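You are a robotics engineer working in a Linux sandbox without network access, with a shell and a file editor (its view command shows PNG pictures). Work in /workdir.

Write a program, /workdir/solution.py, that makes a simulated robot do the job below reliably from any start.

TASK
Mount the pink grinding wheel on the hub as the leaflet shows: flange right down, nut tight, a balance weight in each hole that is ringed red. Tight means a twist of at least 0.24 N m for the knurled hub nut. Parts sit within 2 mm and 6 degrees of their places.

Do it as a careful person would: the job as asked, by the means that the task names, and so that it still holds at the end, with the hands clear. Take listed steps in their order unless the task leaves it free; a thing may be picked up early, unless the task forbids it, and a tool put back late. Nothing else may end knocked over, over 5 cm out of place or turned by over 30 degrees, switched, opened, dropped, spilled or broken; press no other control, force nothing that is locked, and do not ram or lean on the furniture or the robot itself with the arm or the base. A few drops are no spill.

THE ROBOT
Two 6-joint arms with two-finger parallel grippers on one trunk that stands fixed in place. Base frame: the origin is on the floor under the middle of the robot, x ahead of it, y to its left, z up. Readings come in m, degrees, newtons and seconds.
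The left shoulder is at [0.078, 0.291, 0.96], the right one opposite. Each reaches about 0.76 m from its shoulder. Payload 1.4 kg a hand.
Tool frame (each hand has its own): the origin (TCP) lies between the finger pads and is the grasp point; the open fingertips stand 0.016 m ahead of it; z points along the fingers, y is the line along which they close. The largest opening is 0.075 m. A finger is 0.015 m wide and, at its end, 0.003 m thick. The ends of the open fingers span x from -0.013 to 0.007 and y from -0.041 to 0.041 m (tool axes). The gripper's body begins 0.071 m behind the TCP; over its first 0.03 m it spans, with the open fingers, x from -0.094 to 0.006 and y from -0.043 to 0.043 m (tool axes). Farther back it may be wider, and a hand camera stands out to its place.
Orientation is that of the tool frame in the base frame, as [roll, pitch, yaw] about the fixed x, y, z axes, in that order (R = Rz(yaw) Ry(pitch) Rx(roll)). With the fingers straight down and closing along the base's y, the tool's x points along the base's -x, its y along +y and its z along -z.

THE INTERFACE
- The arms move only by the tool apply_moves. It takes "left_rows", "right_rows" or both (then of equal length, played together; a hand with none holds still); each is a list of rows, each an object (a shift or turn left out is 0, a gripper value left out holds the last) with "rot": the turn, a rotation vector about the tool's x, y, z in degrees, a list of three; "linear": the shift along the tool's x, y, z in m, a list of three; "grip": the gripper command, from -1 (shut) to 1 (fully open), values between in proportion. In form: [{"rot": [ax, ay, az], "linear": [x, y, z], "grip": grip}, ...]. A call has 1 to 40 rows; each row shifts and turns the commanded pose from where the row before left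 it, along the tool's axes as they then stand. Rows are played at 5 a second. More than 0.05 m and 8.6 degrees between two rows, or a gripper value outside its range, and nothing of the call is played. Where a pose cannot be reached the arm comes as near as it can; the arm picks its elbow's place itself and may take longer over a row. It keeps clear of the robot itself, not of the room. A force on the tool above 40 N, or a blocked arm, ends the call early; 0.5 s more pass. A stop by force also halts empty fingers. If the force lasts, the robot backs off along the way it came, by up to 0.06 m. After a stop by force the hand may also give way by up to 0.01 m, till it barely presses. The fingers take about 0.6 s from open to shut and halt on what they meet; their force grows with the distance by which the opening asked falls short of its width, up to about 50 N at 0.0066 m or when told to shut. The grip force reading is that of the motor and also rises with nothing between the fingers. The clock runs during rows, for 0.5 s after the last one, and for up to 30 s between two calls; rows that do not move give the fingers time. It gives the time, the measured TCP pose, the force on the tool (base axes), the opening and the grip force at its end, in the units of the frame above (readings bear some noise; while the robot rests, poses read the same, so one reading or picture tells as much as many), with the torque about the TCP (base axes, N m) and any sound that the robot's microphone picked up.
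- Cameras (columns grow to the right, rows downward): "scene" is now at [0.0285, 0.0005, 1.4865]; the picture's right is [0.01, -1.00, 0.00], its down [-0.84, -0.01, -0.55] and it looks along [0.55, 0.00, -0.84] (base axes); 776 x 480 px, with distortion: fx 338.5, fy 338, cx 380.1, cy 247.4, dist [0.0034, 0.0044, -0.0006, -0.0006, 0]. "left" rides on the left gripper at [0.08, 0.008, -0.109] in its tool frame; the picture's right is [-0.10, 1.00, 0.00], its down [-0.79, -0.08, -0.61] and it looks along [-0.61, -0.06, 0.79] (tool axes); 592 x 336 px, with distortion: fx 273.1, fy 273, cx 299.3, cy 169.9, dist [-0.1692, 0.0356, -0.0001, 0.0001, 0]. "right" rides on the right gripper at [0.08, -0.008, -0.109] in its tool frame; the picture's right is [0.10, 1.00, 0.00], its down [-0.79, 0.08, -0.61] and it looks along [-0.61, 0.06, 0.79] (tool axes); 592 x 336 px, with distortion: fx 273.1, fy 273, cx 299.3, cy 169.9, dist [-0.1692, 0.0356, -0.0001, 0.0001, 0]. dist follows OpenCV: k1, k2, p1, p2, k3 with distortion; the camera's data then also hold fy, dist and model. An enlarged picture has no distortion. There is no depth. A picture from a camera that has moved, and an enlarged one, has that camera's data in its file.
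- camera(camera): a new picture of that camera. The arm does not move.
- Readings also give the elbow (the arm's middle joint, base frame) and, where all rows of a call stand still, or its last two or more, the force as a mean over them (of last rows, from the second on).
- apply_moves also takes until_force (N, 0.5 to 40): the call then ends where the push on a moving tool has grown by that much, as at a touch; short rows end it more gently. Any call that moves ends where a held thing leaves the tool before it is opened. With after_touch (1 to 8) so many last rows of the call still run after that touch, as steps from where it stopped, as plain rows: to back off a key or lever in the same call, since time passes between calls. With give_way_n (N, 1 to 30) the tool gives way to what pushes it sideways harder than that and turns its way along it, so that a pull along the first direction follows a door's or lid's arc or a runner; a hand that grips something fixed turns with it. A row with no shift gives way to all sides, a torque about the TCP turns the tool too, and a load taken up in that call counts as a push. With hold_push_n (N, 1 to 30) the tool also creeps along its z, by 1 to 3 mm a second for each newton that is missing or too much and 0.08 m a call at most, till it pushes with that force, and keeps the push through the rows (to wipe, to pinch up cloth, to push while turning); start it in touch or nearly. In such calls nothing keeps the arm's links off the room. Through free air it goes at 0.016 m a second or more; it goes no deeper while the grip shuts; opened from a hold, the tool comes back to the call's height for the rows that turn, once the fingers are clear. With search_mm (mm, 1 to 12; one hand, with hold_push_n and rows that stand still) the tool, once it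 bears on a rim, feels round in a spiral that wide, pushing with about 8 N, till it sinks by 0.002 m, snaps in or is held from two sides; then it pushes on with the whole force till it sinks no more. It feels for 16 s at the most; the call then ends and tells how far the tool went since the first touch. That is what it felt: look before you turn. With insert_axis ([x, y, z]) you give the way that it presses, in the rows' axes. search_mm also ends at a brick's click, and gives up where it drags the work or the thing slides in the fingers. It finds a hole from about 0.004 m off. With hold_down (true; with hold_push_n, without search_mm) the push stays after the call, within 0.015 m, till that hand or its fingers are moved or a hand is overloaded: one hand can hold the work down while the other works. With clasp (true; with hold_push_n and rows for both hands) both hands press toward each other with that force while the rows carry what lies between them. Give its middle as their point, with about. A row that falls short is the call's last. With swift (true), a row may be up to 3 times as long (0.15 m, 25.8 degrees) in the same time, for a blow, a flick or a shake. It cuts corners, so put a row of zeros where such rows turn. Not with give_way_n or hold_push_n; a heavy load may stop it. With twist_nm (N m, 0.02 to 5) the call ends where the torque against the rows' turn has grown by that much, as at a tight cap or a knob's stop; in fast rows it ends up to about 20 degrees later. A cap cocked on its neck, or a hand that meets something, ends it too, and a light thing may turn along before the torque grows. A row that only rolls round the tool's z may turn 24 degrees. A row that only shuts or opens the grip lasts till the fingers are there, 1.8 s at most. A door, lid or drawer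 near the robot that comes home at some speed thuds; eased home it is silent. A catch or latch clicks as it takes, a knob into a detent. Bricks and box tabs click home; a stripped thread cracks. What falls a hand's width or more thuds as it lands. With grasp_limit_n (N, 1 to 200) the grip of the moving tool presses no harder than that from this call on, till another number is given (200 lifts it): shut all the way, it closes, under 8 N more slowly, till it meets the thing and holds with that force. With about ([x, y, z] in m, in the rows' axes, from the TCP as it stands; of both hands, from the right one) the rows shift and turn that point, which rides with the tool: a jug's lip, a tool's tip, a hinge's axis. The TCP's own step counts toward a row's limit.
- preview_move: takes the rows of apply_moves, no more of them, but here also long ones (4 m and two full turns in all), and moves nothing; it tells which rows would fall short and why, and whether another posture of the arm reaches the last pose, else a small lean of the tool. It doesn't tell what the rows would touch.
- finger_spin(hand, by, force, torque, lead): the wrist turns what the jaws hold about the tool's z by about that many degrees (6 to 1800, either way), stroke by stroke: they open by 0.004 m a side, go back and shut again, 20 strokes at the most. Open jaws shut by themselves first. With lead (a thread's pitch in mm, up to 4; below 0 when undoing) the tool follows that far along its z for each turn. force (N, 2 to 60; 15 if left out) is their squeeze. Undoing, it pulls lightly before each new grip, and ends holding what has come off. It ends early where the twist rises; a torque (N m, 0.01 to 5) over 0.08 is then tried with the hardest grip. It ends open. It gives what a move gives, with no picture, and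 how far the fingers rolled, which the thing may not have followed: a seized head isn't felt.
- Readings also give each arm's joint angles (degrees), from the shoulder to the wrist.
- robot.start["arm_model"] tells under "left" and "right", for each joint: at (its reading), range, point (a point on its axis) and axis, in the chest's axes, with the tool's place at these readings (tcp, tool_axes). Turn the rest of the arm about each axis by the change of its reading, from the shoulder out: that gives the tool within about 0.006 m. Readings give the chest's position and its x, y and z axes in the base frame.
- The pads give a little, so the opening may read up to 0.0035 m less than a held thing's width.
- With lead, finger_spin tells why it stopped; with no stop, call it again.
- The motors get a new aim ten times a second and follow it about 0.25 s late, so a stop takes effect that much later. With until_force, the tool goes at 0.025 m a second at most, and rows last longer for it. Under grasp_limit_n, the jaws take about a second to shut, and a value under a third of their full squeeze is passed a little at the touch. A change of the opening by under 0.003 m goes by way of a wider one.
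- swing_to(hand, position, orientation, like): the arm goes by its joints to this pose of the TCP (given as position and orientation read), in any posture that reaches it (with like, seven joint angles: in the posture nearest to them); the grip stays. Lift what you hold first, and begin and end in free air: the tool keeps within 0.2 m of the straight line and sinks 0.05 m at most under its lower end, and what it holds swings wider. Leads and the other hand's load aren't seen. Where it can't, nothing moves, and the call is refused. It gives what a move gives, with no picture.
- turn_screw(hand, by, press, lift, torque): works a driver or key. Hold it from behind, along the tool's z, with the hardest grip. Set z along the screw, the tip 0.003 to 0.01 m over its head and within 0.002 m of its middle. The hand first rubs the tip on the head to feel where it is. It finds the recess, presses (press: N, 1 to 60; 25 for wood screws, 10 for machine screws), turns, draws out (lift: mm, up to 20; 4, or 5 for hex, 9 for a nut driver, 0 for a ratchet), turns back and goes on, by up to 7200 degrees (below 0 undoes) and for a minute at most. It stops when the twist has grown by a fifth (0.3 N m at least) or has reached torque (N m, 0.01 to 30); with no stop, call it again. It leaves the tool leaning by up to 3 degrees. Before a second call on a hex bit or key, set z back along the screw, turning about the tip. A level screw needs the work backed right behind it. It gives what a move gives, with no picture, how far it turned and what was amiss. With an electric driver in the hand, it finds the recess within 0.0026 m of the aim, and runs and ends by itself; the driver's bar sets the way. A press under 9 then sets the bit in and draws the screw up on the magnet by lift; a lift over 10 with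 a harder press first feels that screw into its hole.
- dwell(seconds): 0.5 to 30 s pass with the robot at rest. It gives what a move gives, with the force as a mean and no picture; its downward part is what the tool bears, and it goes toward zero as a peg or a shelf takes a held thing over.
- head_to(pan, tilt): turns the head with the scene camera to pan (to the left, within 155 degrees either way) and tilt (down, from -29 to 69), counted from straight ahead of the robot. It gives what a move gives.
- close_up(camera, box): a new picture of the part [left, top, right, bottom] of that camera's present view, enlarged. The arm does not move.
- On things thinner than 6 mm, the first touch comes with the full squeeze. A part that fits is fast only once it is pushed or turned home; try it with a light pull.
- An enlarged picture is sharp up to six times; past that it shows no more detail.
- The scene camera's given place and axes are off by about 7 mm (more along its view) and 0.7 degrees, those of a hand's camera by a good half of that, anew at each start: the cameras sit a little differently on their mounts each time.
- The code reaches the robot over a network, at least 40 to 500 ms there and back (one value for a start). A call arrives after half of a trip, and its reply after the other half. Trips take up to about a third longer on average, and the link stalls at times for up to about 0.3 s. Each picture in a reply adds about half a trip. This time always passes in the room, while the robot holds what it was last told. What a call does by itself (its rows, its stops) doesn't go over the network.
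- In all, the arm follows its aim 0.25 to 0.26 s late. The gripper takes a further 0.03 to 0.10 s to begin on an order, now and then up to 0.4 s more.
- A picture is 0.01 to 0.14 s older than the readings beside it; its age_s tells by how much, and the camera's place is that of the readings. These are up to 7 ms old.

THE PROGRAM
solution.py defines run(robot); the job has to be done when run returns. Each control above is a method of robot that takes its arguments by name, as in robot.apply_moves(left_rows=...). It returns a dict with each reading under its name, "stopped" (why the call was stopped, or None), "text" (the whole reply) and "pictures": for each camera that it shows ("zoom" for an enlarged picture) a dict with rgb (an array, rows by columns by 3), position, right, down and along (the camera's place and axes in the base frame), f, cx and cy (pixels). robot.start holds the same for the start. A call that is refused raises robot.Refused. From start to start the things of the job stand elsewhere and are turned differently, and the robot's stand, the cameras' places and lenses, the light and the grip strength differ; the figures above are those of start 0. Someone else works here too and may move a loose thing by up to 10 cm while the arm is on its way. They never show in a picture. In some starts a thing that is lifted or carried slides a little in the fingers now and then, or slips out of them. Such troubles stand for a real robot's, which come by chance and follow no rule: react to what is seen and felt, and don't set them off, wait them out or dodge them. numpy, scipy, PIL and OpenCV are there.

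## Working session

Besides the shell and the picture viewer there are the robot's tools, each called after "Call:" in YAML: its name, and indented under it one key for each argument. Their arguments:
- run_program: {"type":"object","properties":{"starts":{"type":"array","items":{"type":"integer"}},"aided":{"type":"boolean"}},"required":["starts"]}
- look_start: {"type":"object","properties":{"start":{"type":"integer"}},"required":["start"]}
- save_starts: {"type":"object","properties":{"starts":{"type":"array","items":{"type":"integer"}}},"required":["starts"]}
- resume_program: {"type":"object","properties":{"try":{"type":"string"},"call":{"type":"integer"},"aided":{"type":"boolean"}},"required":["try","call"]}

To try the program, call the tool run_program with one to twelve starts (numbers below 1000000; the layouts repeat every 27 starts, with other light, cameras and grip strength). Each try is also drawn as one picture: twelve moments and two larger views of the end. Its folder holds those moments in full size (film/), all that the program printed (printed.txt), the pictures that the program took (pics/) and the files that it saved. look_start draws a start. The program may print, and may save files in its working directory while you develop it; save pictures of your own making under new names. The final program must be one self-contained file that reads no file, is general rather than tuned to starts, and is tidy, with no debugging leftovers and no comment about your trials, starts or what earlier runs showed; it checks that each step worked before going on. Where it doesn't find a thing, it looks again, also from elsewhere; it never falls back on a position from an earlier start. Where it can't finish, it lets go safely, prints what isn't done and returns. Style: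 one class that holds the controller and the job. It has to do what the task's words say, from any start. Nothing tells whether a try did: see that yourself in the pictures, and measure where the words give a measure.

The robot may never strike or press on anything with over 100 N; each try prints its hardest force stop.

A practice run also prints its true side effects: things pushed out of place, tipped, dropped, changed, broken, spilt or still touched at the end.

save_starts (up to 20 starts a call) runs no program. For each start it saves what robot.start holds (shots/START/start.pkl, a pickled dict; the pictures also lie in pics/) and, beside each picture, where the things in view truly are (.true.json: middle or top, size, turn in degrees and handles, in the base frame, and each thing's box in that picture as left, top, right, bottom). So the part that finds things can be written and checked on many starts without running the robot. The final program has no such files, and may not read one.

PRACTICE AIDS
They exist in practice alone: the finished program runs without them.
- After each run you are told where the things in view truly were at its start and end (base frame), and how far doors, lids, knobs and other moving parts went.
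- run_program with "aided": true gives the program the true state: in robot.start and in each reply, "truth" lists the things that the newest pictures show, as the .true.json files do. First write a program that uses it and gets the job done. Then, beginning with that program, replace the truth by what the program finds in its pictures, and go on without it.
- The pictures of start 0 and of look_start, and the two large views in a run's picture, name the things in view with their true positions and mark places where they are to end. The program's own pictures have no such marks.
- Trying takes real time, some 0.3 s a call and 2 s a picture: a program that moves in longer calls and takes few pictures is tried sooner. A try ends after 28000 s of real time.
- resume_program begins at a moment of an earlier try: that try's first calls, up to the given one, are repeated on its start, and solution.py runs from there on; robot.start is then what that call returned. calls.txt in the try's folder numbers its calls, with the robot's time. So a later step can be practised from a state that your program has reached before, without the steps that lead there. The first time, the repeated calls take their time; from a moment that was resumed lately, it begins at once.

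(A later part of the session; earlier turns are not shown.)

```bash
cd /workdir && cat src/a_geom.py src/c_arm.py src/d_class.py
```

```text
"""Mounts the grinding wheel, flange, nut and balance weights on the hub.

Parts are located by fitting their outlines to enlarged pictures. The scene camera
gives the common frame; each look with a hand camera tells how far that arm truly is
from its readings. Lengths are in metres, except in the shape tables (millimetres).
"""
from contextlib import suppress
from types import SimpleNamespace

import cv2
import numpy as np
from numpy.linalg import inv, norm
from scipy.optimize import least_squares
from scipy.spatial import ConvexHull
from scipy.spatial.transform import Rotation


# ---------------------------------------------------------------- frames

def shift(x=0.0, y=0.0, z=0.0):
    pose = np.eye(4)
    pose[:3, 3] = x, y, z
    return pose


def turn(axis, degrees):
    """Turn about 'x', 'y' or 'z'; an array of angles gives an array of poses."""
    angle = np.radians(degrees)
    i, j = {'x': (1, 2), 'y': (2, 0), 'z': (0, 1)}[axis]
    pose = np.tile(np.eye(4), np.shape(angle) + (1, 1))
    pose[..., i, i] = pose[..., j, j] = np.cos(angle)
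    pose[..., j, i], pose[..., i, j] = np.sin(angle), -np.sin(angle)
    return pose


def carry(pose, points):
    """Points given in a frame, as seen from that frame's parent."""
    if pose.ndim > 2:
        return points @ np.swapaxes(pose[..., :3, :3], -1, -2) + pose[..., None, :3, 3]
    return np.asarray(points) @ pose[:3, :3].T + pose[:3, 3]


def gap(start, end):
    """Shift and rotation vector (parent axes) that take one pose to another."""
    rotation = Rotation.from_matrix(end[:3, :3] @ start[:3, :3].T)
    return np.r_[end[:3, 3] - start[:3, 3], rotation.as_rotvec()]


def moved(pose, step):
    """The pose after a shift and a turn about its own origin, as given by gap."""
    result = shift(*(pose[:3, 3] + step[:3]))
    result[:3, :3] = Rotation.from_rotvec(step[3:]).as_matrix() @ pose[:3, :3]
    return result


def tilt(pose):
    return np.degrees(np.arccos(np.clip(pose[2, 2], -1, 1)))


def heading(pose):
    return np.degrees(np.arctan2(pose[1, 0] - pose[0, 1], pose[0, 0] + pose[1, 1]))


def upright(pose):
    return shift(*pose[:3, 3]) @ turn('z', heading(pose))


def belief(millimetres, degrees, axes=np.eye(4)):
    """Information matrix of a pose known to these spreads along the given axes."""
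    spread = np.r_[np.ones(3) * millimetres / 1000, np.radians(np.ones(3) * degrees)]
    basis = np.kron(np.eye(2), axes[:3, :3])
    return basis @ np.diag(spread ** -2.0) @ basis.T


# ---------------------------------------------------------------- shapes
# solids: (bore radius, [(radius, z), ...]) bodies of revolution
# rings:  (radius, z, x, y) circular edges
# sides:  (radius, z from, z to) cylinder walls, seen as two straight edges
# lines:  straight edges through the listed corners
# mark:   (x, z, degrees between the places where it may be) the red mark that shows the flat

def shape(solids=(), rings=(), sides=(), lines=(), mark=None):
    return dict(solids=list(solids), rings=[(*ring, 0, 0)[:4] for ring in rings],
                sides=list(sides), lines=list(lines), mark=mark)


def stacked(lower, upper, height):
    return shape(
        lower['solids'] + [(bore, [(r, z + height) for r, z in profile])
                           for bore, profile in upper['solids']],
        lower['rings'] + [(r, z + height, x, y) for r, z, x, y in upper['rings']],
        lower['sides'] + [(r, a + height, b + height) for r, a, b in upper['sides']])


FLANGE_HOLES = [(30.5 * np.cos(a), 30.5 * np.sin(a)) for a in np.radians(range(0, 360, 45))]
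SHAPES = dict(
    hub=shape(
        [(0, [(52, 0), (52, 10.5), (50.5, 12), (18, 12.01), (18, 53.99), (38, 54), (38, 62),
              (15.7, 62.01), (15.7, 75.2), (13.7, 77), (9.5, 77.01), (9.5, 99), (8, 99.01),
              (8, 116.3), (7, 117.3)])],
        [(52, 0), (52, 10.5), (18, 12.1), (38, 53.9), (38, 62), (15.7, 62.1), (15.7, 75.2),
         (7, 117.3), (4, 12.4, 40, 0)],
        [(52, 0, 10), (18, 12, 54), (38, 54, 62), (15.7, 62, 75), (8, 100, 116)],
        mark=(42, 12.4, 2)),
    wheel=shape(
        [(17, [(62.5, -8), (62.5, 8)])],
        [(r, side * z) for r, z in ((62.5, 8.01), (40.1, 8.05), (17.1, 8.05)) for side in (-1, 1)],
        [(62.5, -8, 8)]),
    flange=shape(
        [(10.3, [(38, 0.6), (38, 9.4), (37.4, 10), (16.5, 10.01), (16.5, 21.4), (15.9, 22)])],
        [(38, 0.6), (38, 9.45), (16.5, 10.4), (15.9, 22.05)]
        + [(3.4, 10.1, x, y) for x, y in FLANGE_HOLES],
        [(38, 0.6, 9.4), (16.5, 10.4, 21.4)],
        mark=(13, 22, 45)),
    nut=shape(
        [(8.4, [(11.6, 0), (11.6, 4.99), (14.9, 5), (15.7, 5.7), (15.7, 15.1), (14.9, 16)])],
        [(8.56, -0.05), (11.7, 0.5), (15.8, 5.7), (15.8, 15.1), (15, 16.05), (8.56, 16.05)],
        [(15.9, 5.7, 15.1)]),
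    weight=shape(
        [(0, [(2.45, 0), (2.45, 6.99), (5.5, 7), (6, 7.65), (6, 21.9), (5, 22.9)])],
        [(2.5, 0.55), (6, 7.65), (6, 21.9), (5, 22.93)],
        [(2.5, 0.5, 7), (6, 7.6, 22)]),
)
FINGER_SLANT = [(-9.4, 14), (-17.8, 5), (-24.5, -5), (-34, -20), (-44.3, -35)]    # x, z
FINGER_BACK = [(3.2, 14), (5.1, 4), (6.6, -6), (13.7, -25), (24.2, -50)]    # thickness, z
FINGER_END = 16.5


def finger_shape(opening):
    lines, half = [], opening * 500
    for side in (-1, 1):
        lines += [[(x, side * half, z) for x, z in FINGER_SLANT],
                  [(4, side * (half + t), z) for t, z in FINGER_BACK],
                  [(4, side * (half + t), FINGER_END) for t in (0.3, 1.1, 2)]]
    return shape(lines=lines)



# ---------------------------------------------------------------- arm geometry
# Joints, in degrees: swing, shoulder, elbow, wrist pitch, wrist yaw, roll.

LOWEST = np.array([-140, -88, 30, -88, -88, -118])
HIGHEST = np.array([140, 118, 175, 88, 88, 118])
SHOULDER, UPPER_ARM, FOREARM, CRANK, WRIST = 0.02, 0.264, 0.245, 0.06, 0.074
HAND = shift(0.044, 0, 0.1663)
FOREARM_POINTS = np.linspace((0, 0, 0), (0, 0, -0.12), 4)    # within 4.5 cm of these
RAISE = np.array([0, -5, 1, 0, 0, 0])    # lifts the hand by about 4 cm
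PEDESTAL = (-4.85, 0, 5, 0.86)    # the robot's own base plate, as a post: x, y, radius, top
BACKLASH = np.array([0.17, 0, 0, 0, 0.1, 0.07])    # the motors' play to either side
SOFTNESS = np.array([0.72, 0.72, 0.72, 5.7, 5.7, 5.7])    # degrees for a newton metre
ROUGHNESS = np.array([0.05, 0.13, 0.16, 0.04, 0.04, 0.5])    # scatter of the smallest steps


def forearm_end(arm, joints):
    return (shift(*arm.base) @ turn('z', joints[..., 0]) @ shift(SHOULDER)
            @ turn('y', joints[..., 1]) @ shift(z=UPPER_ARM)
            @ turn('y', joints[..., 2]) @ shift(-CRANK, 0, FOREARM))


def forward(arm, joints):
    return (forearm_end(arm, joints) @ turn('y', joints[..., 3]) @ shift(z=WRIST)
            @ turn('x', joints[..., 4]) @ turn('z', joints[..., 5]) @ HAND)


def inverse(arm, pose):
    """Joint angles for tool poses; not a number where a pose is too far away."""
    x, y, z = np.moveaxis((pose @ inv(HAND))[..., :3, 3] - arm.base, -1, 0)
    swing = np.arctan2(y, x)
    local = turn('z', -np.degrees(swing)) @ pose
    pitch = (np.arctan2(local[..., 0, 2], local[..., 2, 2]) + 0.5) % (2 * np.pi) - 0.5
    out, up = np.hypot(x, y) - SHOULDER - WRIST * np.sin(pitch), z - WRIST * np.cos(pitch)
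    link = np.hypot(FOREARM, CRANK)
    with np.errstate(invalid='ignore'):
        bend = np.arccos((out ** 2 + up ** 2 - UPPER_ARM ** 2 - link ** 2) / (2 * UPPER_ARM * link))
    shoulder = np.arctan2(out, up) - np.arctan2(np.sin(bend), UPPER_ARM / link + np.cos(bend))
    elbow = bend + np.arctan2(CRANK, FOREARM)
    return np.degrees(np.stack([swing, shoulder, elbow, pitch - shoulder - elbow,
                                -np.arcsin(np.clip(local[..., 1, 2], -1, 1)),
                                np.arctan2(local[..., 1, 0], local[..., 1, 1])], -1))


def margin(joints):
    """Degrees to the nearest joint limit."""
    return np.nan_to_num(np.minimum(joints - LOWEST, HIGHEST - joints).min(-1), nan=-90)


def pedestal_gap(arm, joints):
    """How far the forearm's end is from where the robot's guard for its own base stops it."""
    beyond = forearm_end(arm, joints)[..., [0, 2], 3] - (0.15, 0.845)
    return norm(np.maximum(beyond, 0), axis=-1) - 0.06


def jacobian(arm, joints, point=np.eye(4)):
    """How a frame riding on the tool shifts and turns for a degree of each joint."""
    poses = forward(arm, joints + np.vstack([np.zeros(6), np.eye(6) * 0.01])) @ point
    return np.transpose([gap(poses[0], pose) * 100 for pose in poses[1:]])


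def leaning(azimuth, lean):
    """Tool pointing down, its fingertips swung by lean towards azimuth."""
    return turn('z', azimuth) @ turn('y', 180 - lean)


def finger_sections(opening):
    """Corners of cuts across both fingers, from tip to root, in the tool frame."""
    return np.array([[[(x, side * (opening * 500 + t), z) for x in (slant, 5) for t in (0, thick)]
                      for z, slant, thick in ((16.5, -8, 3), (4, -18, 5), (-6, -25, 6.6),
                                              (-25, -37, 14), (-50, -54, 25), (-71, -70, 25))]
                     for side in (-1, 1)]) / 1000


def hand_pieces(opening):
    """Convex pieces of the fingers, then the gripper's body, the wrist and the camera."""
    boxes = [((-94, -44, 6), (-45, 0, 45), (-71, -105)),
             ((-80, -44, -8), (-38, 38), (-135, -170, -205))]
    camera = [(x, y, z) for x, z in ((103, -124), (90, -104), (45, -115), (45, -135), (85, -138))
              for y in (-21, 21)]
    return ([np.vstack(cuts) for finger in finger_sections(opening)
             for cuts in zip(finger, finger[1:])]
            + [np.stack(np.meshgrid(*box), -1).reshape(-1, 3) / 1000 for box in boxes]
            + [np.array(camera) / 1000])


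def hand_points(opening):
    """Points on the hand and on the line of sight from its camera to the fingertips."""
    sight = np.linspace((0.008, 0, 0), (0.06, 0, -0.08), 9)
    return np.unique(np.vstack([*hand_pieces(opening), sight]), axis=0)


def hand_distance(points, opening):
    """Roughly how far points, given in the tool frame, lie outside the hand."""
    faces = [np.unique(ConvexHull(piece).equations.round(5), axis=0) for piece in hand_pieces(opening)]
    return np.min([(points @ face[:, :3].T + face[:, 3]).max(-1) for face in faces], 0)


def part_points(body):
    """Points on the outside of a shape."""
    return np.array([(r * np.cos(a), r * np.sin(a), z) for _, profile in body['solids']
                     for r, z in profile for a in np.radians(range(0, 360, 30))]) / 1000


def posts_of(body, pose):
    """Upright posts (x, y, radius, top) that cover a shape."""
    if abs(pose[2, 2]) > 0.95:
        return [(*pose[:2, 3], r / 1000, pose[2, 3] + pose[2, 2] * z / 1000)
                for r, z in dict(body['solids'][0][1]).items()]
    return [(x, y, 0.004, z) for x, y, z in carry(pose, part_points(body)) if z >= pose[2, 3]]


def clearance(points, posts, slack=0):
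    """Least distance from each set of points to the posts; below zero inside one."""
    least = np.full(points.shape[:-2], 0.05)
    low, high = points.reshape(-1, 3).min(0) - 0.1, points.reshape(-1, 3).max(0) + 0.1
    xs, ys, zs = np.moveaxis(points, -1, 0).astype(np.float32, order='C')
    for x, y, radius, top in np.float32(posts):
        if low[0] - radius < x < high[0] + radius and low[2] < top:
            aside = np.sqrt((xs - x) ** 2 + (ys - y) ** 2) - radius
            least = np.minimum(least, (np.maximum(aside, zs - top) - np.float32(slack)).min(-1))
    return least


# ---------------------------------------------------------------- the job

PARTS = ('wheel', 'flange', 'nut', 'first weight', 'second weight')
# Colour, radius and height of the blob that betrays a part, and how far off its axis that lies.
CUES = dict(hub=(BLUE, 0.05, 0.02, 0.05), wheel=(BLUE, 0.035, 0.074, 0.05),
            flange=(RED, 0.006, 0.01, 0.04), nut=(BLUE, 0.015, 0.012, 0.015),
            weight=(YELLOW, 0.007, 0.015, 0.012))
# Colour that tells a part from things of like outline, where on it that shows, and how strongly.
PROOFS = dict(wheel=(RED, [(0.05, 0, 0), (0, 0.05, 0), (-0.05, 0, 0), (0, -0.05, 0)], 0.2),
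              weight=(YELLOW, [(0, 0, 0.015)], 0.7))
CRADLE = shape([(0, [(70, -74), (70, -30)])])    # from the middle of the wheel standing in it
LEDGES = [(0.068, 0.078), (0.038, 0.088)]    # radius and top of the mounted wheel and flange
BENCH_HEIGHT = 0.75    # where the search for the hub begins
MATCHED = 0.45    # least share of a shape's edges that counts as seeing it


# By part: the height of its origin above the bench when mounted, and its weight.
SEATS = dict(wheel=0.07, flange=0.078, nut=0.1, weight=0.081)
WEIGHTS = dict(wheel=4.2, flange=4.1, nut=0.6, weight=0.2)
# The width that is gripped, and the openings that go round it and that let go of it.
# 'ring' is a wheel that has fallen over: it is gripped between its bore and its rim.
WIDTHS = dict(wheel=0.016, ring=0.049, flange=0.033, nut=0.031, weight=0.012)
OPENINGS = dict(wheel=0.044, ring=0.068, flange=0.06, nut=0.048, weight=0.034)
RELEASES = dict(wheel=0.044, ring=0.055, flange=0.046, nut=0.044, weight=0.02)
# The rims that a part passes on its way down: how far above its seat it meets each,
# how far towards the flat it keeps there, and how well it has to be lined up (millimetres).
RIMS = dict(wheel=[(55.3, 0, 2), (15.5, 0, 0.6)], flange=[(39.3, 1.2, 0.8), (21, 0.3, 0.6)],
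            nut=[(17.3, 0, 0.5)], weight=[(7, 0, 0.45)])
PAST = 2.3    # below a rim, where its chamfer ends
# Heights above the seat: where the hand aims, where it may let go, and where a part counts as on.
DEPTHS = dict(wheel=(6, 10, 4), flange=(-4, 2, 2.3), nut=(5, 10.5, 12), weight=(-3, 4, 2.5))
TWIST = 0.38    # newton metres, safely above the 0.24 that count as tight
MOST_TURNS = 12
MOST_TRIES = 8    # for each part


def kind(name):
    return name.split()[-1]


def grasps(manner, lying=False):
    """Tool poses in a part's frame, by turn about the part and by lean; the cost of each lean."""
    turns = turn('z', np.arange(0, 360, 2.5 if manner == 'wheel' else 7.5)[:, None])
    if manner == 'ring':
        leans, sides = np.tile(np.arange(15, 56, 5), 2), np.repeat([-0.0375, 0.0375], 9)
        pads = [shift(0, side, 0.0045) for side in sides]
        return turns @ pads @ leaning(0, leans) @ shift(0.002, 0, -0.01), ((leans - 25) / 15) ** 2
    if manner == 'wheel':
        leans = np.arange(-45, 46, 7.5)
        rim = (turns @ shift(-0.044) @ turn('z', leans) @ turn('y', 90) @ turn('z', 90)
               @ shift(0.002, 0, -0.0165))
        return np.vstack([rim, turn('x', 180) @ rim]), (leans / 40) ** 2
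    leans = np.arange(-50, 101, 5.0)
    cos, sin = np.cos(np.radians(leans)), np.abs(np.sin(np.radians(leans)))
    # The fingertips' corners keep above the part's foot, and off the bench under a lying part.
    heights = dict(flange=12, nut=3.5, weight=10.5 - lying)[manner] + 6.5 * cos + 7 * sin
    backs = lying * np.sign(leans) * (4.5 - 6.5 * sin - 7 * np.abs(cos))
< truncated lines 319-357 >
...igin=None,    # offset, hold and the part's pose when it was picked up
            manner=None,    # how the part is gripped: as its kind is, or as a ring
            held=None, hold=np.eye(4))    # the part in the hand, and its pose in the tool frame

    # ------------------------------------------------------------ moving

    def note(self, reply):
        self.state = reply
        for arm in self.arms:
            arm.reading = shift(*reply[arm.name + '_position'])
            angles = reply[arm.name + '_orientation']
            arm.reading[:3, :3] = Rotation.from_euler('xyz', angles, degrees=True).as_matrix()

    @staticmethod
    def joints(arm):
        motors = inverse(arm, arm.reading)
        return motors - BACKLASH * np.tanh((arm.command - motors) / 0.15)

    def opening(self, arm):
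        return self.state[arm.name + '_grip_width']

    def tool(self, arm, joints=None):
        """Where the tool truly is, now or at the given joint readings."""
        return arm.offset @ forward(arm, (self.joints(arm) if joints is None else joints) + arm.zero)

    def joints_for(self, arm, pose):
        return inverse(arm, inv(arm.offset) @ pose) - arm.zero

    @staticmethod
    def sag(arm, joints, push=0):
        """How far the command has to lie off the joints to hold them there, pushing down so hard."""
        load = (WEIGHTS[kind(arm.held)] if arm.held else 0) - push
        return arm.bias + load * np.degrees(jacobian(arm, joints, arm.hold)[2]) * SOFTNESS

    @staticmethod
    def lag(arm, joints):
        """How far friction keeps moving joints behind; the shoulder's grows with the reach."""
        return arm.friction * (1, max(50 + joints[1], 40) / 80, 1, 1, 1, 1)

    def nearest_joints(self, arm, pose):
        """Joint angles for a pose; at the arm's limits, its position counts before its turn."""
        def misfit(joints):
            return np.r_[gap(self.tool(arm, joints) @ arm.hold, goal) * (50, 50, 50, 1, 1, 0.5),
                         100 * min(pedestal_gap(arm, joints) - 0.012, 0)]

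        sag, spare = self.sag(arm, self.joints(arm)), arm.friction + 1
        low, high = LOWEST - sag + spare, HIGHEST - sag - spare
        exact, goal = self.joints_for(arm, pose), pose @ arm.hold
        start = np.clip(self.joints(arm) if np.isnan(exact).any() else exact, low, high)
        return least_squares(misfit, start, bounds=(low, high)).x

    def play(self, arm, commands, **options):
        """Sends one row for each of the commanded joint angles; gives why it stopped, if it did."""
        commands = np.vstack([arm.command, commands])
        # A call that ends far from its command counts as blocked, so friction bears part of a load.
        commands[-1, 1:4] += max(-self.sag(arm, commands[-1])[1:4].sum() - 8, 0) / 3
        commands[1:] = np.clip(commands[1:], LOWEST + 0.5, HIGHEST - 0.5)
        poses = forward(arm, commands)
        steps = [gap(np.eye(4), inv(a) @ b) for a, b in zip(poses, poses[1:])]
        rows = [dict(linear=step[:3].tolist(), rot=np.degrees(step[3:]).tolist()) for step in steps]
        if any(norm(row['linear']) > 0.049 or norm(row['rot']) > 8.5 for row in rows):
            options['swift'] = True
        for first in range(0, len(rows), 40):
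            options[arm.name + '_rows'] = rows[first:first + 40]
            self.note(self.robot.apply_moves(**options))
            stopped = self.state['stopped'] or 'out of reach' in self.state['text'] and 'out of reach'
            if stopped:
                break
        arm.command = commands[-1]
        lost = arm.held and self.opening(arm) < 0.004 and self.unload(arm)
        if stopped:
            self.take_command(arm)
        if lost:
            raise RuntimeError(f'the {lost} slipped out of the fingers')
        return stopped

    def take_command(self, arm):
        """After a stop, makes the commanded pose a known one again."""
        joints = self.joints(arm)
        arm.command = np.clip(joints + self.sag(arm, joints), LOWEST + 0.5, HIGHEST - 0.5)
        pose = forward(arm, arm.command)
        angles = Rotation.from_matrix(pose[:3, :3]).as_euler('xyz', degrees=True)
        with suppress(self.robot.Refused):
            self.note(self.robot.swing_to(hand=arm.name, position=pose[:3, 3].tolist(),
                                          orientation=angles.tolist(),
                                          like=self.state[arm.name + '_joint angles']))

    @staticmethod
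    def pace(arm, commands, speed):
        """Rows that run the command through the given joint angles at an even pace."""
        commands = np.vstack([arm.command, commands])
        fine = np.vstack([np.linspace(a, b, 12) for a, b in zip(commands, commands[1:])])
        poses = forward(arm, fine)
        steps = np.array([gap(a, b) for a, b in zip(poses, poses[1:])])
        way = np.maximum(norm(steps[:, :3], axis=1) / 0.035, norm(steps[:, 3:], axis=1) / 0.13)
        way = np.r_[0, np.cumsum(np.maximum(way, np.abs(np.diff(fine, axis=0)).max(1) / 9))]
        marks = np.linspace(0, way[-1], int(way[-1] / speed) + 3)[1:]
        return list(np.transpose([np.interp(marks, way, joint) for joint in fine.T]))

    def lead(self, arm, path):
        """Commands that keep ahead of a path by what friction holds back, and the last ways."""
        commands, ways = [], np.zeros(6)
        for a, b in zip(path, path[1:]):
            ways = np.where(np.abs(b - a) > 0.1, np.sign(b - a), ways)
            commands += [at + self.sag(arm, at) + self.lag(arm, at) * ways for at in (a, b)]
        return commands, ways

    def follow(self, arm, path, speed=1.0):
        """Takes the joints along a path through free air and leaves them at ease."""
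        path = np.vstack([self.joints(arm), path])
        for share in (1, 0.4):
            commands, ways = self.lead(arm, path)
            rows = self.pace(arm, commands, speed * share)
            stopped = self.play(arm, rows + [rows[-1], rows[-1], path[-1] + self.sag(arm, path[-1])])
            if not stopped or np.abs(path[-1] - self.joints(arm)).max() < 3:
                return self.learn(arm, path, ways, rows[-1])
            distances = norm(path - self.joints(arm), axis=1)
            leg = (distances[:-1] + distances[1:] - norm(np.diff(path, axis=0), axis=1)).argmin()
            path = np.vstack([self.joints(arm), path[leg + 1:]])
        raise RuntimeError(f'the {arm.name} arm was {stopped}')

    def learn(self, arm, path, ways, command):
        """Updates bias and friction from how far the joints stayed behind at the end of a path."""
        joints = self.joints(arm)
        lag = self.lag(arm, joints) * ways
        change = min(0.01 + 0.001 * np.ptp(path, axis=0).sum(), 0.08)
        arm.doubt += np.diag([1 if arm.held else 0.2, 0.1]) * change
        surprises = np.clip(command - joints - self.sag(arm, joints) - lag, -1, 1)
        for j in np.flatnonzero(ways):
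            row, surprise = np.array([1, lag[j] / arm.friction[j]]), surprises[j]
            if ((joints[j] - path[:, j]) * ways[j]).max() < 0.3:    # it never broke loose
                surprise = ways[j] * max(surprise * ways[j] - 0.3, 0)
            gain = arm.doubt[j] @ row / (row @ arm.doubt[j] @ row + 0.2)
            arm.bias[j] = np.clip(arm.bias[j] + gain[0] * surprise, -2, 2)
            arm.friction[j] = np.clip(arm.friction[j] + gain[1] * surprise, 0.2, 2.5)
            arm.doubt[j] -= np.outer(gain, row @ arm.doubt[j])

    def tap(self, arm, step):
        """Moves stuck joints by a fraction of a degree with one short pulse of the command."""
        before, ways = self.joints(arm), np.sign(step)
        side = np.int32(step > 0), np.arange(6)
        rest = before + self.sag(arm, before)
        pulse = ways * (1.4 * self.lag(arm, before) + arm.kick[side]) + 2.2 * step
        parts = [pulse * group for group in np.repeat(np.eye(2), 3, 1)]    # the wrist goes last
        self.play(arm, [rest] + [rest + on * part for part in parts if part.any() for on in (1, 0, 0)],
                  swift=True)
        missed = (step - self.joints(arm) + before) * ways
        stuck = missed > 0.8 * np.abs(step)
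        arm.kick[side] = np.clip(arm.kick[side] + np.clip(1.2 * missed + 0.15 * stuck, -0.4, 0.4),
                                 -1, 2.5)

    def settle(self, arm, goal, across, upward=1.5, angle=2.0, look=None):
        """Brings the held part, or else the tool, within these millimetres and degrees of goal."""
        scale = np.diag(1 / np.r_[np.array([across, across, upward]) / 1000, np.radians([angle] * 3)])
        if arm.held:    # what counts is where a dip will take it
            scale[:2, 2] = self.dip_step(arm, 1000 / across)[1][:2]
        for count in range(20):
            if look:
                look()
            joints, weighting = self.joints(arm), scale / max(1, count / 10)
            error = weighting @ gap(self.tool(arm) @ arm.hold, goal)
            slopes = weighting @ jacobian(arm, joints + arm.zero, arm.hold)
            step = self.easiest_step(slopes, error, joints + self.sag(arm, joints), arm.friction)
            if np.abs(error).max() < 1 or not step.any():
                break
            if np.abs(step).max() > 1.2:
                self.follow(arm, joints + step * (np.abs(step) > 0.4), 0.4)
            else:
                self.tap(arm, step)
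        if np.abs(error[:3]).max() > 4:
            raise RuntimeError(f'the {arm.name} hand does not get into place')

    @staticmethod
    def easiest_step(slopes, error, joints, lag):
        """The joint step that cancels an error with the fewest and the finest joints."""
        options = []
        for used in np.ndindex(*[2] * 6):
            part = slopes * used
            step = np.linalg.solve(part.T @ part + np.eye(6) * 0.05, part.T @ error)
            scatter = norm(part, axis=0) * (ROUGHNESS + 0.15 * np.minimum(np.abs(step), 1))
            command = joints + step + np.sign(step) * (lag + 0.5)
            if not ((command > HIGHEST) & (step > 0) | (command < LOWEST) & (step < 0)).any():
                left = np.abs(error - part @ step)
                options.append((np.hypot(norm(left), norm(scatter)) + 4 * max(left.max() - 1, 0), step))
        return min(options, key=lambda option: option[0])[1]

    def line(self, arm, pose):
        """Joint angles along the straight line from the tool to a pose."""
        start = self.tool(arm)
        step = gap(start, pose)
        shares = np.linspace(0, 1, int(norm(step[:3]) / 0.04) + 2)[1:]
        return [self.nearest_joints(arm, moved(start, step * share)) for share in shares]

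    def straight(self, arm, pose):
        self.follow(arm, self.line(arm, pose), 0.4)

    def dip_step(self, arm, depth):
        """The shoulder's turn that lowers the held part by depth, and the shift that it gives."""
        slope = jacobian(arm, self.joints(arm) + arm.zero, arm.hold)[:3, 1]
        return -depth / slope[2], -depth * slope / slope[2]

    def dip(self, arm, depth):
        """Lowers or lifts by the shoulder alone, so that friction keeps the other joints put."""
        joints, command = self.joints(arm), arm.command.copy()
        command[1] = (joints + self.sag(arm, joints) + np.sign(depth) * self.lag(arm, joints))[1]
        command[1] += self.dip_step(arm, depth)[0]
        self.play(arm, self.pace(arm, command, 0.1) + [command])

    def work_in(self, arm, goal, push=0):
        """Presses the held part towards a pose, wiggling the joints so that nothing sticks."""
        start, end = self.joints(arm), self.nearest_joints(arm, goal @ inv(arm.hold))
        rows = np.arange(1, 31)[:, None]
        wiggle = np.sin(2 * np.pi * (rows / (5, 1, 7.5, 6, 6, 5) + (0, 0.25, 0, 0, 0.25, 0.25)))
        fading = np.clip(np.minimum(rows, 30 - rows) / 4, 0, 1)
        self.play(arm, start + (end - start) * np.minimum(rows / 18, 1) + self.sag(arm, end, push)
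                  + 1.3 * self.lag(arm, end) * wiggle * fading)

    def ease(self, arm):
        """Takes all push off the arm where it stands."""
        joints = self.joints(arm)
        self.play(arm, self.pace(arm, joints + self.sag(arm, joints), 0.3))

    def room(self, arm, joints, opening, without, doubt=0):
        """How far the arm and its load stay from all things but one, at each set of joint angles.

        With doubt, points count as that much closer for each metre from the fingers' ends.
        """
        def slack(points):
            return doubt * np.clip(norm(points, axis=-1) - 0.04, 0, 0.08)

        tools, hand = self.tool(arm, joints), hand_points(opening)
        if arm.held:
            hand = np.vstack([hand, carry(arm.hold, part_points(self.shapes[arm.held]))])
        posts, spikes = [(0, 0, 9, self.bench), PEDESTAL, *self.clutter], []
        for name in self.poses.keys() - {without}:
            posts += posts_of(self.shapes[name], self.poses[name])
            if name not in ('wheel', 'flange'):    # slim enough to get between the hand's points
                spikes += list(carry(self.poses[name], part_points(self.shapes[name])[-24::4]))
        spikes = carry(inv(tools), np.reshape(spikes, (-1, 3)))
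        forearm = carry(arm.offset @ forearm_end(arm, joints + arm.zero), FOREARM_POINTS)
        return np.min([clearance(carry(tools, hand), posts, slack(hand)),
                       clearance(forearm, posts, 0.045),
                       (hand_distance(spikes, opening) - slack(spikes)).min(-1, initial=1)], 0)

    def travel(self, arm, goal):
        """Goes to joint angles by the lowest way that keeps hand and load clear of things."""
        start, raises = self.joints(arm), np.array(list(np.ndindex(6, 6)))
        paths = np.array([[start, start + RAISE * a, goal + RAISE * b, goal] for a, b in raises])
        fine = np.hstack([np.linspace(paths[:, i], paths[:, i + 1], count, axis=1)
                          for i, count in enumerate((5, 30, 5))])
        room = self.room(arm, fine, self.opening(arm), arm.held)
        wanted = np.minimum(room[0, 0] + 0.001 * norm(fine - start, axis=2),
                            room[0, -1] + 0.001 * norm(fine - goal, axis=2))
        best = (1000 * (np.minimum(wanted, 0.04) - room).max(1) + raises.sum(1)).argmin()
        self.follow(arm, paths[best][[False, *(raises[best] > 0), True]], 0.7 if arm.held else 1)

    def park(self, arm):
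        aside = np.array([np.sign(arm.base[1]) * 50, -5, 85, 80, 0, 0])
        if np.abs(self.joints(arm) - aside).max() > 8:
            self.travel(arm, aside)
        self.take_command(arm)    # a stop of the other arm resets this one's command too
        arm.offset = arm.stand

    def grip(self, arm, opening, force=200):
        """Sets the opening; at zero the fingers shut with at most that force."""
        rows = [dict(grip=min(opening / 0.0375 - 1, 1)), {}]
        self.note(self.robot.apply_moves(**{arm.name + '_rows': rows}, grasp_limit_n=force))
```

```bash
cd /workdir && sed -n 55,100p src/d_class.py; cat src/f_plan.py src/g_handle.py
```

```text
    cos, sin = np.cos(np.radians(leans)), np.abs(np.sin(np.radians(leans)))
    # The fingertips' corners keep above the part's foot, and off the bench under a lying part.
    heights = dict(flange=12, nut=3.5, weight=10.5 - lying)[manner] + 6.5 * cos + 7 * sin
    backs = lying * np.sign(leans) * (4.5 - 6.5 * sin - 7 * np.abs(cos))
    pads = [shift(back / 1000, 0, height / 1000) for back, height in zip(backs, heights)]
    blind = np.exp((leans - 50) / 2) * (manner != 'flange')    # the camera sinks to the holes' level
    return turns @ pads @ leaning(0, leans) @ shift(0.002, 0, -0.01), ((leans - 15) / 20) ** 2 + blind


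class WheelMounter:
    """Controller and job. A step that fails raises RuntimeError and is tried afresh."""

    def __init__(self, robot):
        self.robot = robot
        self.arms = [self.describe(name) for name in ('left', 'right')]
        self.note(robot.start)
        for arm in self.arms:
            arm.command = inverse(arm, arm.reading)
            arm.lens = as_view(robot.start['pictures'][arm.name], arm.reading)
        self.scene = as_view(robot.start['pictures']['scene'])
        self.pan = 0
        self.shapes = {name: SHAPES[kind(name)] for name in ('hub', *PARTS)}
        self.poses = {}
        self.mounted = []
        self.ringed = []
        self.threaded = self.tight = False    # the nut
        self.jams = dict(wheel=0, flange=0)
        self.bench = BENCH_HEIGHT
        self.cradle = []
        self.clutter = []

    def describe(self, name):
        start = self.robot.start
        points = np.add(start['arm_model'][name]['point'], start['chest position'])
        return SimpleNamespace(
            name=name, base=np.r_[points[0, :2], points[1, 2]],
            zero=np.zeros(6), stand=np.eye(4), sightings=[],    # true pose against readings
            offset=np.eye(4),    # stand, as corrected by the latest look
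            bias=np.zeros(6), friction=np.array([0.45, 1.3, 0.9, 1.4, 1.2, 1.05]),    # in degrees
            doubt=np.tile(np.eye(2) * 0.1, (6, 1, 1)),    # covariance of bias and friction
            kick=np.zeros((2, 6)),    # learnt extra for a tap, backwards and forwards
            engaged=False,    # whether the fingers have gone round a part and not yet backed out
            origin=None,    # offset, hold and the part's pose when it was picked up
            manner=None,    # how the part is gripped: as its kind is, or as a ring
            held=None, hold=np.eye(4))    # the part in the hand, and its pose in the tool frame

    # ------------------------------------------------------------ planning

    def awkwardness(self, name, poses, opening, rise=0.05):
        """For each arm, the cost of working at tool poses: near joint limits or other things."""
        stations = np.array([poses, poses @ shift(z=-0.035), shift(z=rise) @ poses])
        costs = np.zeros((len(self.arms), *poses.shape[:-2]))
        for arm, cost in zip(self.arms, costs):
            joints = self.joints_for(arm, stations)
            spare = np.fmin(margin(joints).min(0), 500 * pedestal_gap(arm, joints[0]) - 2)
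            cost += np.exp((8 - spare) / 3.5)
            near = spare > -15
            if near.any():
                room = self.room(arm, joints[:, near], opening, name, 0.15).min(0)
                cost[near] += (np.exp((0.004 - room) / 0.002)
                               + ((joints[0, near, 4:] / (70, 120)) ** 2).sum(1))
        return costs

    def plan(self, name, manner):
        """Cheapest way to carry a part: cost, manner, arm, grasp, and the part's pose at the end.

        Only the flange has to end at a given turn. It, or a weight that has fallen over, may be
        set down on the way for a new grip.
        """
        start = self.poses[name]
        lying = manner == 'weight' and tilt(start) > 45
        options, lean_costs = grasps(manner, lying)
        seats, cants = shift(z=0.037 * (manner == 'ring')) @ self.seat(name) @ options, [0]
        if manner == 'wheel':
            cants = [0, -5, 5]    # the play in its cradle extends the reach
            # Unless it hangs straight down it swivels; held aslant it leaves room under the hand.
            lean_costs = lean_costs + (norm((start @ options - start)[..., :2, 3], axis=2)
                                       * (tilt(start) > 45) / 0.012) ** 2
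            seats = seats @ turn('x', 3 * seats[..., 2, 1])
            seats[..., 2, 3] += 0.009
        taking = np.min([self.awkwardness(name, start @ options @ turn('x', cant), OPENINGS[manner])
                         + abs(cant) for cant in cants], 0)
        giving = self.awkwardness(name, seats, RELEASES[manner]) + lean_costs
        ways = [(seats, giving, turns, 0) for turns in range(1 if name == 'flange' else len(options))]
        onward = giving.min(1, keepdims=True) if lying else giving
        for spot in self.free_spots(name) if lying or name == 'flange' else ():
            for resting in self.restings(name)[1][::3] if lying else [np.eye(4)]:
                stops = spot @ resting @ options
                stopping = self.awkwardness(name, stops, OPENINGS[kind(name)])
                ways += [(stops, stopping + lean_costs * (not lying), turns,
                          10 + (np.roll(stopping, -turns, 1) + onward).min())
                         for turns in range(1 if lying else len(options))]
        totals = np.array([taking + np.roll(costs, -turns, 1) + rest for _, costs, turns, rest in ways])
        way, arm, i, j = np.unravel_index(totals.argmin(), totals.shape)
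        tools, _, turns, _ = ways[way]
        end = np.roll(tools, -turns, 0)[i, j] @ inv(options[i, j])
        return totals.min(), manner, self.arms[arm], options[i, j], end

    def pair_weights(self):
        """Pairs the two weights with the two holes in the easier way."""
        pairings, costs = (self.ringed, self.ringed[::-1]), []
        for self.ringed in pairings:
            costs.append(sum(self.plan(name, 'weight')[0] for name in self.poses.keys() & PARTS[3:]))
        self.ringed = pairings[np.argmin(costs)]

    def free_spots(self, name):
        """Clear places on the bench, in easy reach and among the things that stand there."""
        posts = np.array(self.clutter + [post for other in self.poses.keys() - {name}
                                         for post in posts_of(self.shapes[other], self.poses[other])])
        things = np.array([pose[:2, 3] for pose in self.poses.values()] + [c[:2] for c in self.cradle])
        axes = np.linspace(things.min(0) + 0.02, things.max(0) - 0.02, 30).T
        places = np.stack(np.meshgrid(*axes), -1).reshape(-1, 2)
        space = (norm(places[:, None] - posts[:, :2], axis=2) - posts[:, 2]).min(1)
        reach = np.min([abs(norm(places - arm.base[:2], axis=1) - 0.4) for arm in self.arms], 0)
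        merit = np.minimum(space, 0.075) - 0.1 * reach - 0.1 * np.abs(places[:, 1])
        places = places[np.argsort(-merit)][space[np.argsort(-merit)] > 0.05]
        for _ in range(4):
            if len(places):
                yield shift(*places[0], self.bench)
                places = places[norm(places - places[0], axis=1) > 0.09]

    def seat(self, name):
        if kind(name) == 'weight':
            x, y = self.ringed[PARTS.index(name) - 3]
            return self.poses['flange'] @ shift(x / 1000, y / 1000, SEATS['weight'] - SEATS['flange'])
        return self.poses['hub'] @ shift(z=SEATS[name])

    # ------------------------------------------------------------ handling

    def home_in(self, arm, name, span):
        """Ties the arm to a loose part by a look with its camera."""
        body, pose = self.shapes[name], self.poses[name]
        others = [(self.shapes[other], self.poses[other]) for other in self.poses.keys() - {name}]
        if name == 'wheel' and tilt(pose) > 80:
            others.append((CRADLE, shift(*pose[:3, 3])))
        view = self.zoom_on(arm, body, pose, span)
        seen, matched, _ = locate([view], body, [pose], span, belief(span * 1000, 1.5), others)
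        ray = (view['pose'] - seen)[:3, 3]
        if body['mark'] and ray[2] > 0.5 * norm(ray):    # the mark shows from above only
            seen = face_mark(view, body, seen, 3)
        if matched < MATCHED or np.degrees(norm(gap(pose, seen)[3:])) > 12:
            raise RuntimeError(f'the {name} is not where it was')
        arm.offset = shift(*pose[:3, 3] - seen[:3, 3]) @ arm.offset

    def pick(self, arm, name, manner, grasp, span):
        """Grips a part that lies within span of where it was seen."""
        self.grip(arm, 0.075)
        goal, short = [self.tool(arm, self.nearest_joints(arm, self.poses[name] @ grasp @ shift(z=z)))
                       for z in (0, -0.035)]
        lookout = shift(z=0.02) @ short
        edge_on = manner == 'wheel'    # from the grasp itself its face does not show
        if edge_on:
            lookout = shift(z=0.03) @ lookout @ shift(y=0.09 * np.sign(goal[2, 1] - goal[0, 1] / 2))
        look = None if edge_on else lambda: self.home_in(arm, name, 0.008)
        self.travel(arm, self.nearest_joints(arm, lookout))
        self.home_in(arm, name, span)
        self.grip(arm, OPENINGS[manner])
        self.straight(arm, short)
        self.settle(arm, short, 2.5, 5, look=look)
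        arm.engaged = True
        self.straight(arm, goal @ shift(z=-0.001))
        self.settle(arm, goal, 1.5 if edge_on else 0.8, look=look)
        self.grip(arm, 0)
        if abs(self.opening(arm) + 0.001 - WIDTHS[manner]) > 0.003:
            raise RuntimeError(f'the fingers missed the {name}')
        arm.held, arm.manner, arm.hold = name, manner, inv(grasp)
        arm.origin = arm.offset, arm.hold, self.tool(arm) @ arm.hold

    def lift(self, arm, height):
        """Raises the held part straight up to that height."""
        goal = self.tool(arm) @ arm.hold
        goal[2, 3] = height
        for _ in range(3):
            if (self.tool(arm) @ arm.hold)[2, 3] < height - 0.008:
                self.straight(arm, goal @ inv(arm.hold))

    def take_bearings(self, arm, span):
        """Ties the arm to the hub by a look at it and at what is on it."""
        body, hub, stack = self.shapes['hub'], self.poses['hub'], ['hub', *self.mounted[:2]]
        # The turn about the hub doesn't always show; this keeps it from drifting.
        arm.offset = hub @ turn('z', -heading(arm.offset) / 5) @ inv(hub) @ arm.offset
        for name in stack[1:]:
            body = stacked(body, self.shapes[name], SEATS[name] * 1000)
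        others = [(self.shapes[name], self.tool(arm) @ arm.hold if name == arm.held else pose)
                  for name, pose in self.poses.items() if name not in stack]
        for span in (span, 3 * span):
            views = [self.zoom_on(arm, self.shapes[stack[-1]], self.poses[stack[-1]], span)]
            known, prior = hub, belief(span * 1000, 1)
            seen, matched, _ = locate(views, body, [hub], span, prior, others)
            if 'flange' in stack:    # the wheel has play, so the last word goes to the flange
                known, hidden_by = self.poses['flange'], [*others, (body, seen)]
                seen = seen @ shift(z=SEATS['flange'])
                seen, _, _ = refine(views, self.shapes['flange'], seen, seen, prior, hidden_by, [3] * 3)
            if matched > MATCHED:
                arm.offset = known @ inv(seen) @ arm.offset
                return
        raise RuntimeError(f'the {arm.name} camera does not find the hub')

    def check_hold(self, arm, span):
        """Finds how the part now lies in the fingers."""
        body, tool = self.shapes[arm.held], self.tool(arm)
        guess = tool @ arm.hold
        others = [(self.shapes[name], self.poses[name]) for name in ('hub', *self.mounted)]
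        # The hand's camera sees a wheel edge on, and behind a ring it can't see the hub.
        cameras = dict(wheel=[None, arm], ring=[None]).get(arm.manner, [arm])
        for span, swivels in ((span, [0]), (0.02, [-30, -15, 0, 15, 30])):
            views = [self.zoom_on(camera, body, guess, span) for camera in cameras]
            prior = belief((span * 1000, 1.5, span * 1000), (3, 8, 3), tool)
            pose, matched, _ = locate(views, body, tool @ turn('y', swivels) @ arm.hold, span,
                                      prior, others)
            if matched > MATCHED:
                arm.hold = inv(tool) @ pose
                return
        raise RuntimeError(f'the {arm.held} does not show in the fingers')

    def sight(self, arm):
        """Takes a fresh look at the held part, and at the hub unless the part hides it."""
        if arm.manner != 'ring':
            with suppress(RuntimeError):
                self.take_bearings(arm, 0.005)
        self.check_hold(arm, 0.005)

    def sunk(self, arm, rim):
        """Millimetres by which the held part is past a rim; at most zero if it is beside it."""
        away = (self.tool(arm) @ arm.hold - rim)[:3, 3] * 1000
        beside = norm(away[:2]) > 2 + 6 * RIMS[kind(arm.held)][0][2]
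        return min(-away[2], 0) if beside else -away[2]

    def on_hub(self, arm):
        top = shift(z=RIMS[kind(arm.held)][0][0] / 1000)
        return self.sunk(arm, top @ self.seat(arm.held)) > PAST

    def enter(self, arm, rim, across):
        """Lines the held part up over a rim that it meets in that pose, and lets it past."""
        for _ in range(5):
            above = shift(*(0, 0, -0.001) - self.dip_step(arm, 0.0045)[1]) @ rim
            self.settle(arm, above, across, 2.5, 1.5, lambda: self.sight(arm))
            for depth in (0.012, 0.021, 0.03):    # the shoulder may stick
                self.dip(arm, depth)
                self.sight(arm)
                if self.sunk(arm, rim) > -0.6:
                    break
            for depth, push, mouth in ((0, 2.5, -9), (0.004, 4, 0.7)):
                if mouth < self.sunk(arm, rim) < PAST:
                    self.work_in(arm, shift(z=-depth) @ self.tool(arm) @ arm.hold, push)
                    self.sight(arm)
            if self.sunk(arm, rim) > PAST:
                return self.ease(arm)
            self.straight(arm, shift(z=0.012) @ self.tool(arm))
        raise RuntimeError(f'the {arm.held} does not go on')

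    @staticmethod
    def unload(arm):
        """Forgets the hand's load; gives its name."""
        name, arm.held, arm.hold = arm.held, None, np.eye(4)
        arm.bias, arm.doubt = np.zeros(6), np.tile(np.eye(2) * 0.1, (6, 1, 1))
        return name

    def release(self, arm):
        self.poses[arm.held] = self.tool(arm) @ arm.hold
        self.ease(arm)
        self.unload(arm)
        self.ease(arm)
        self.grip(arm, RELEASES[arm.manner])
        self.back_out(arm)

    def back_out(self, arm):
        self.straight(arm, self.tool(arm) @ shift(z=-0.035))
        arm.engaged = False

    def place(self, arm, end):
        """Carries the held part to the hub and lets it down as far as it goes."""
        seat, (aim, enough, _) = self.seat(arm.held), DEPTHS[kind(arm.held)]
        end = shift(*(seat - end)[:3, 3]) @ end
        rims = [(shift(*self.poses['hub'][:2, 0] * aside / 1000, height / 1000) @ end, across)
                for height, aside, across in RIMS[kind(arm.held)]]
        over = shift(z=0.025) @ rims[0][0] @ inv(arm.hold)
        arm.offset = arm.stand
        self.travel(arm, self.nearest_joints(arm, shift(z=0.03) @ over))
        self.straight(arm, over)
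        self.take_bearings(arm, 0.015)
        self.check_hold(arm, 0.015)
        for rim, across in rims:
            self.enter(arm, rim, across)
        for _ in range(3):
            if (self.tool(arm) @ arm.hold - seat)[2, 3] > enough / 1000:
                self.work_in(arm, shift(z=aim / 1000) @ end)
                self.sight(arm)
        if not self.on_hub(arm):
            raise RuntimeError(f'the {arm.held} has come off again')
        self.release(arm)

    def hang_up(self, arm, end):
        """Lets a wheel that is held as a ring down over the stud, and leaves it to slide on."""
        aside = 0.07 * (end @ inv(arm.hold) - end)[:2, 3]    # room for the finger in its bore
        rim = shift(*aside, RIMS['wheel'][0][0] / 1000 - 0.037) @ end
        arm.offset = arm.stand
        self.travel(arm, self.nearest_joints(arm, shift(z=0.04) @ rim @ inv(arm.hold)))
        self.enter(arm, rim, 1.2)
        self.work_in(arm, shift(*aside) @ end)
        self.release(arm)

    def press_home(self, name):
        """Presses on a part that has jammed askew, with a fingertip on either side of the shaft."""
        pose, (options, lean_costs) = self.poses[name], grasps('nut')
        tools = shift(*pose[:3, 3] + (0, 0, 0.018)) @ options
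        uphill = np.abs(tools[..., :2, 1] @ pose[:2, 2]) / (norm(pose[:2, 2]) + 0.01)
        costs = self.awkwardness(name, tools, 0.056) + lean_costs - 5 * uphill
        side, i, j = np.unravel_index(costs.argmin(), costs.shape)
        arm, tool = self.arms[side], tools[i, j]
        self.grip(arm, 0.056)
        self.travel(arm, self.nearest_joints(arm, shift(z=0.06) @ tool))
        self.home_in(arm, name, 0.02)
        self.settle(arm, shift(z=0.05) @ tool, 3, 5)
        self.settle(arm, tool, 3, 3, look=lambda: self.home_in(arm, name, 0.008))
        self.work_in(arm, tool, 5)
        self.straight(arm, shift(z=0.06) @ tool)

    def set_down(self, arm, pose):
        """Puts the held part down on the bench or in its cradle, feeling for it."""
        self.travel(arm, self.nearest_joints(arm, shift(z=0.06) @ pose @ inv(arm.hold)))
        for aside in (0, 0.002, -0.002, 0.004, -0.004) if arm.held == 'wheel' else ():
            self.settle(arm, shift(z=0.04) @ pose @ shift(z=aside), 0.7, 3, 0.7)
            self.dip(arm, 0.03)
            if (self.tool(arm) @ arm.hold - pose)[2, 3] < 0.026:    # it has found the slot
                break
        self.straight(arm, shift(z=0.015) @ pose @ inv(arm.hold))
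        for depth in (0, 0.007, 0.014, 0.021):
            self.work_in(arm, shift(z=-depth) @ pose)
            height = (self.tool(arm) @ arm.hold - pose)[2, 3]
            if height > 0.005 - depth:
                break
        if height > 0.02:
            raise RuntimeError(f'something is under the {arm.held}')
        self.release(arm)

    def deliver(self, arm, end):
        """Lifts the held part and takes it to the hub, or to a stopover on the bench."""
        self.lift(arm, self.poses[arm.held][2, 3] + 0.055)
        if arm.manner == 'ring':
            self.hang_up(arm, end)
        elif norm((end - self.seat(arm.held))[:2, 3]) < 0.01:
            self.place(arm, end)
        else:
            self.set_down(arm, end)
```

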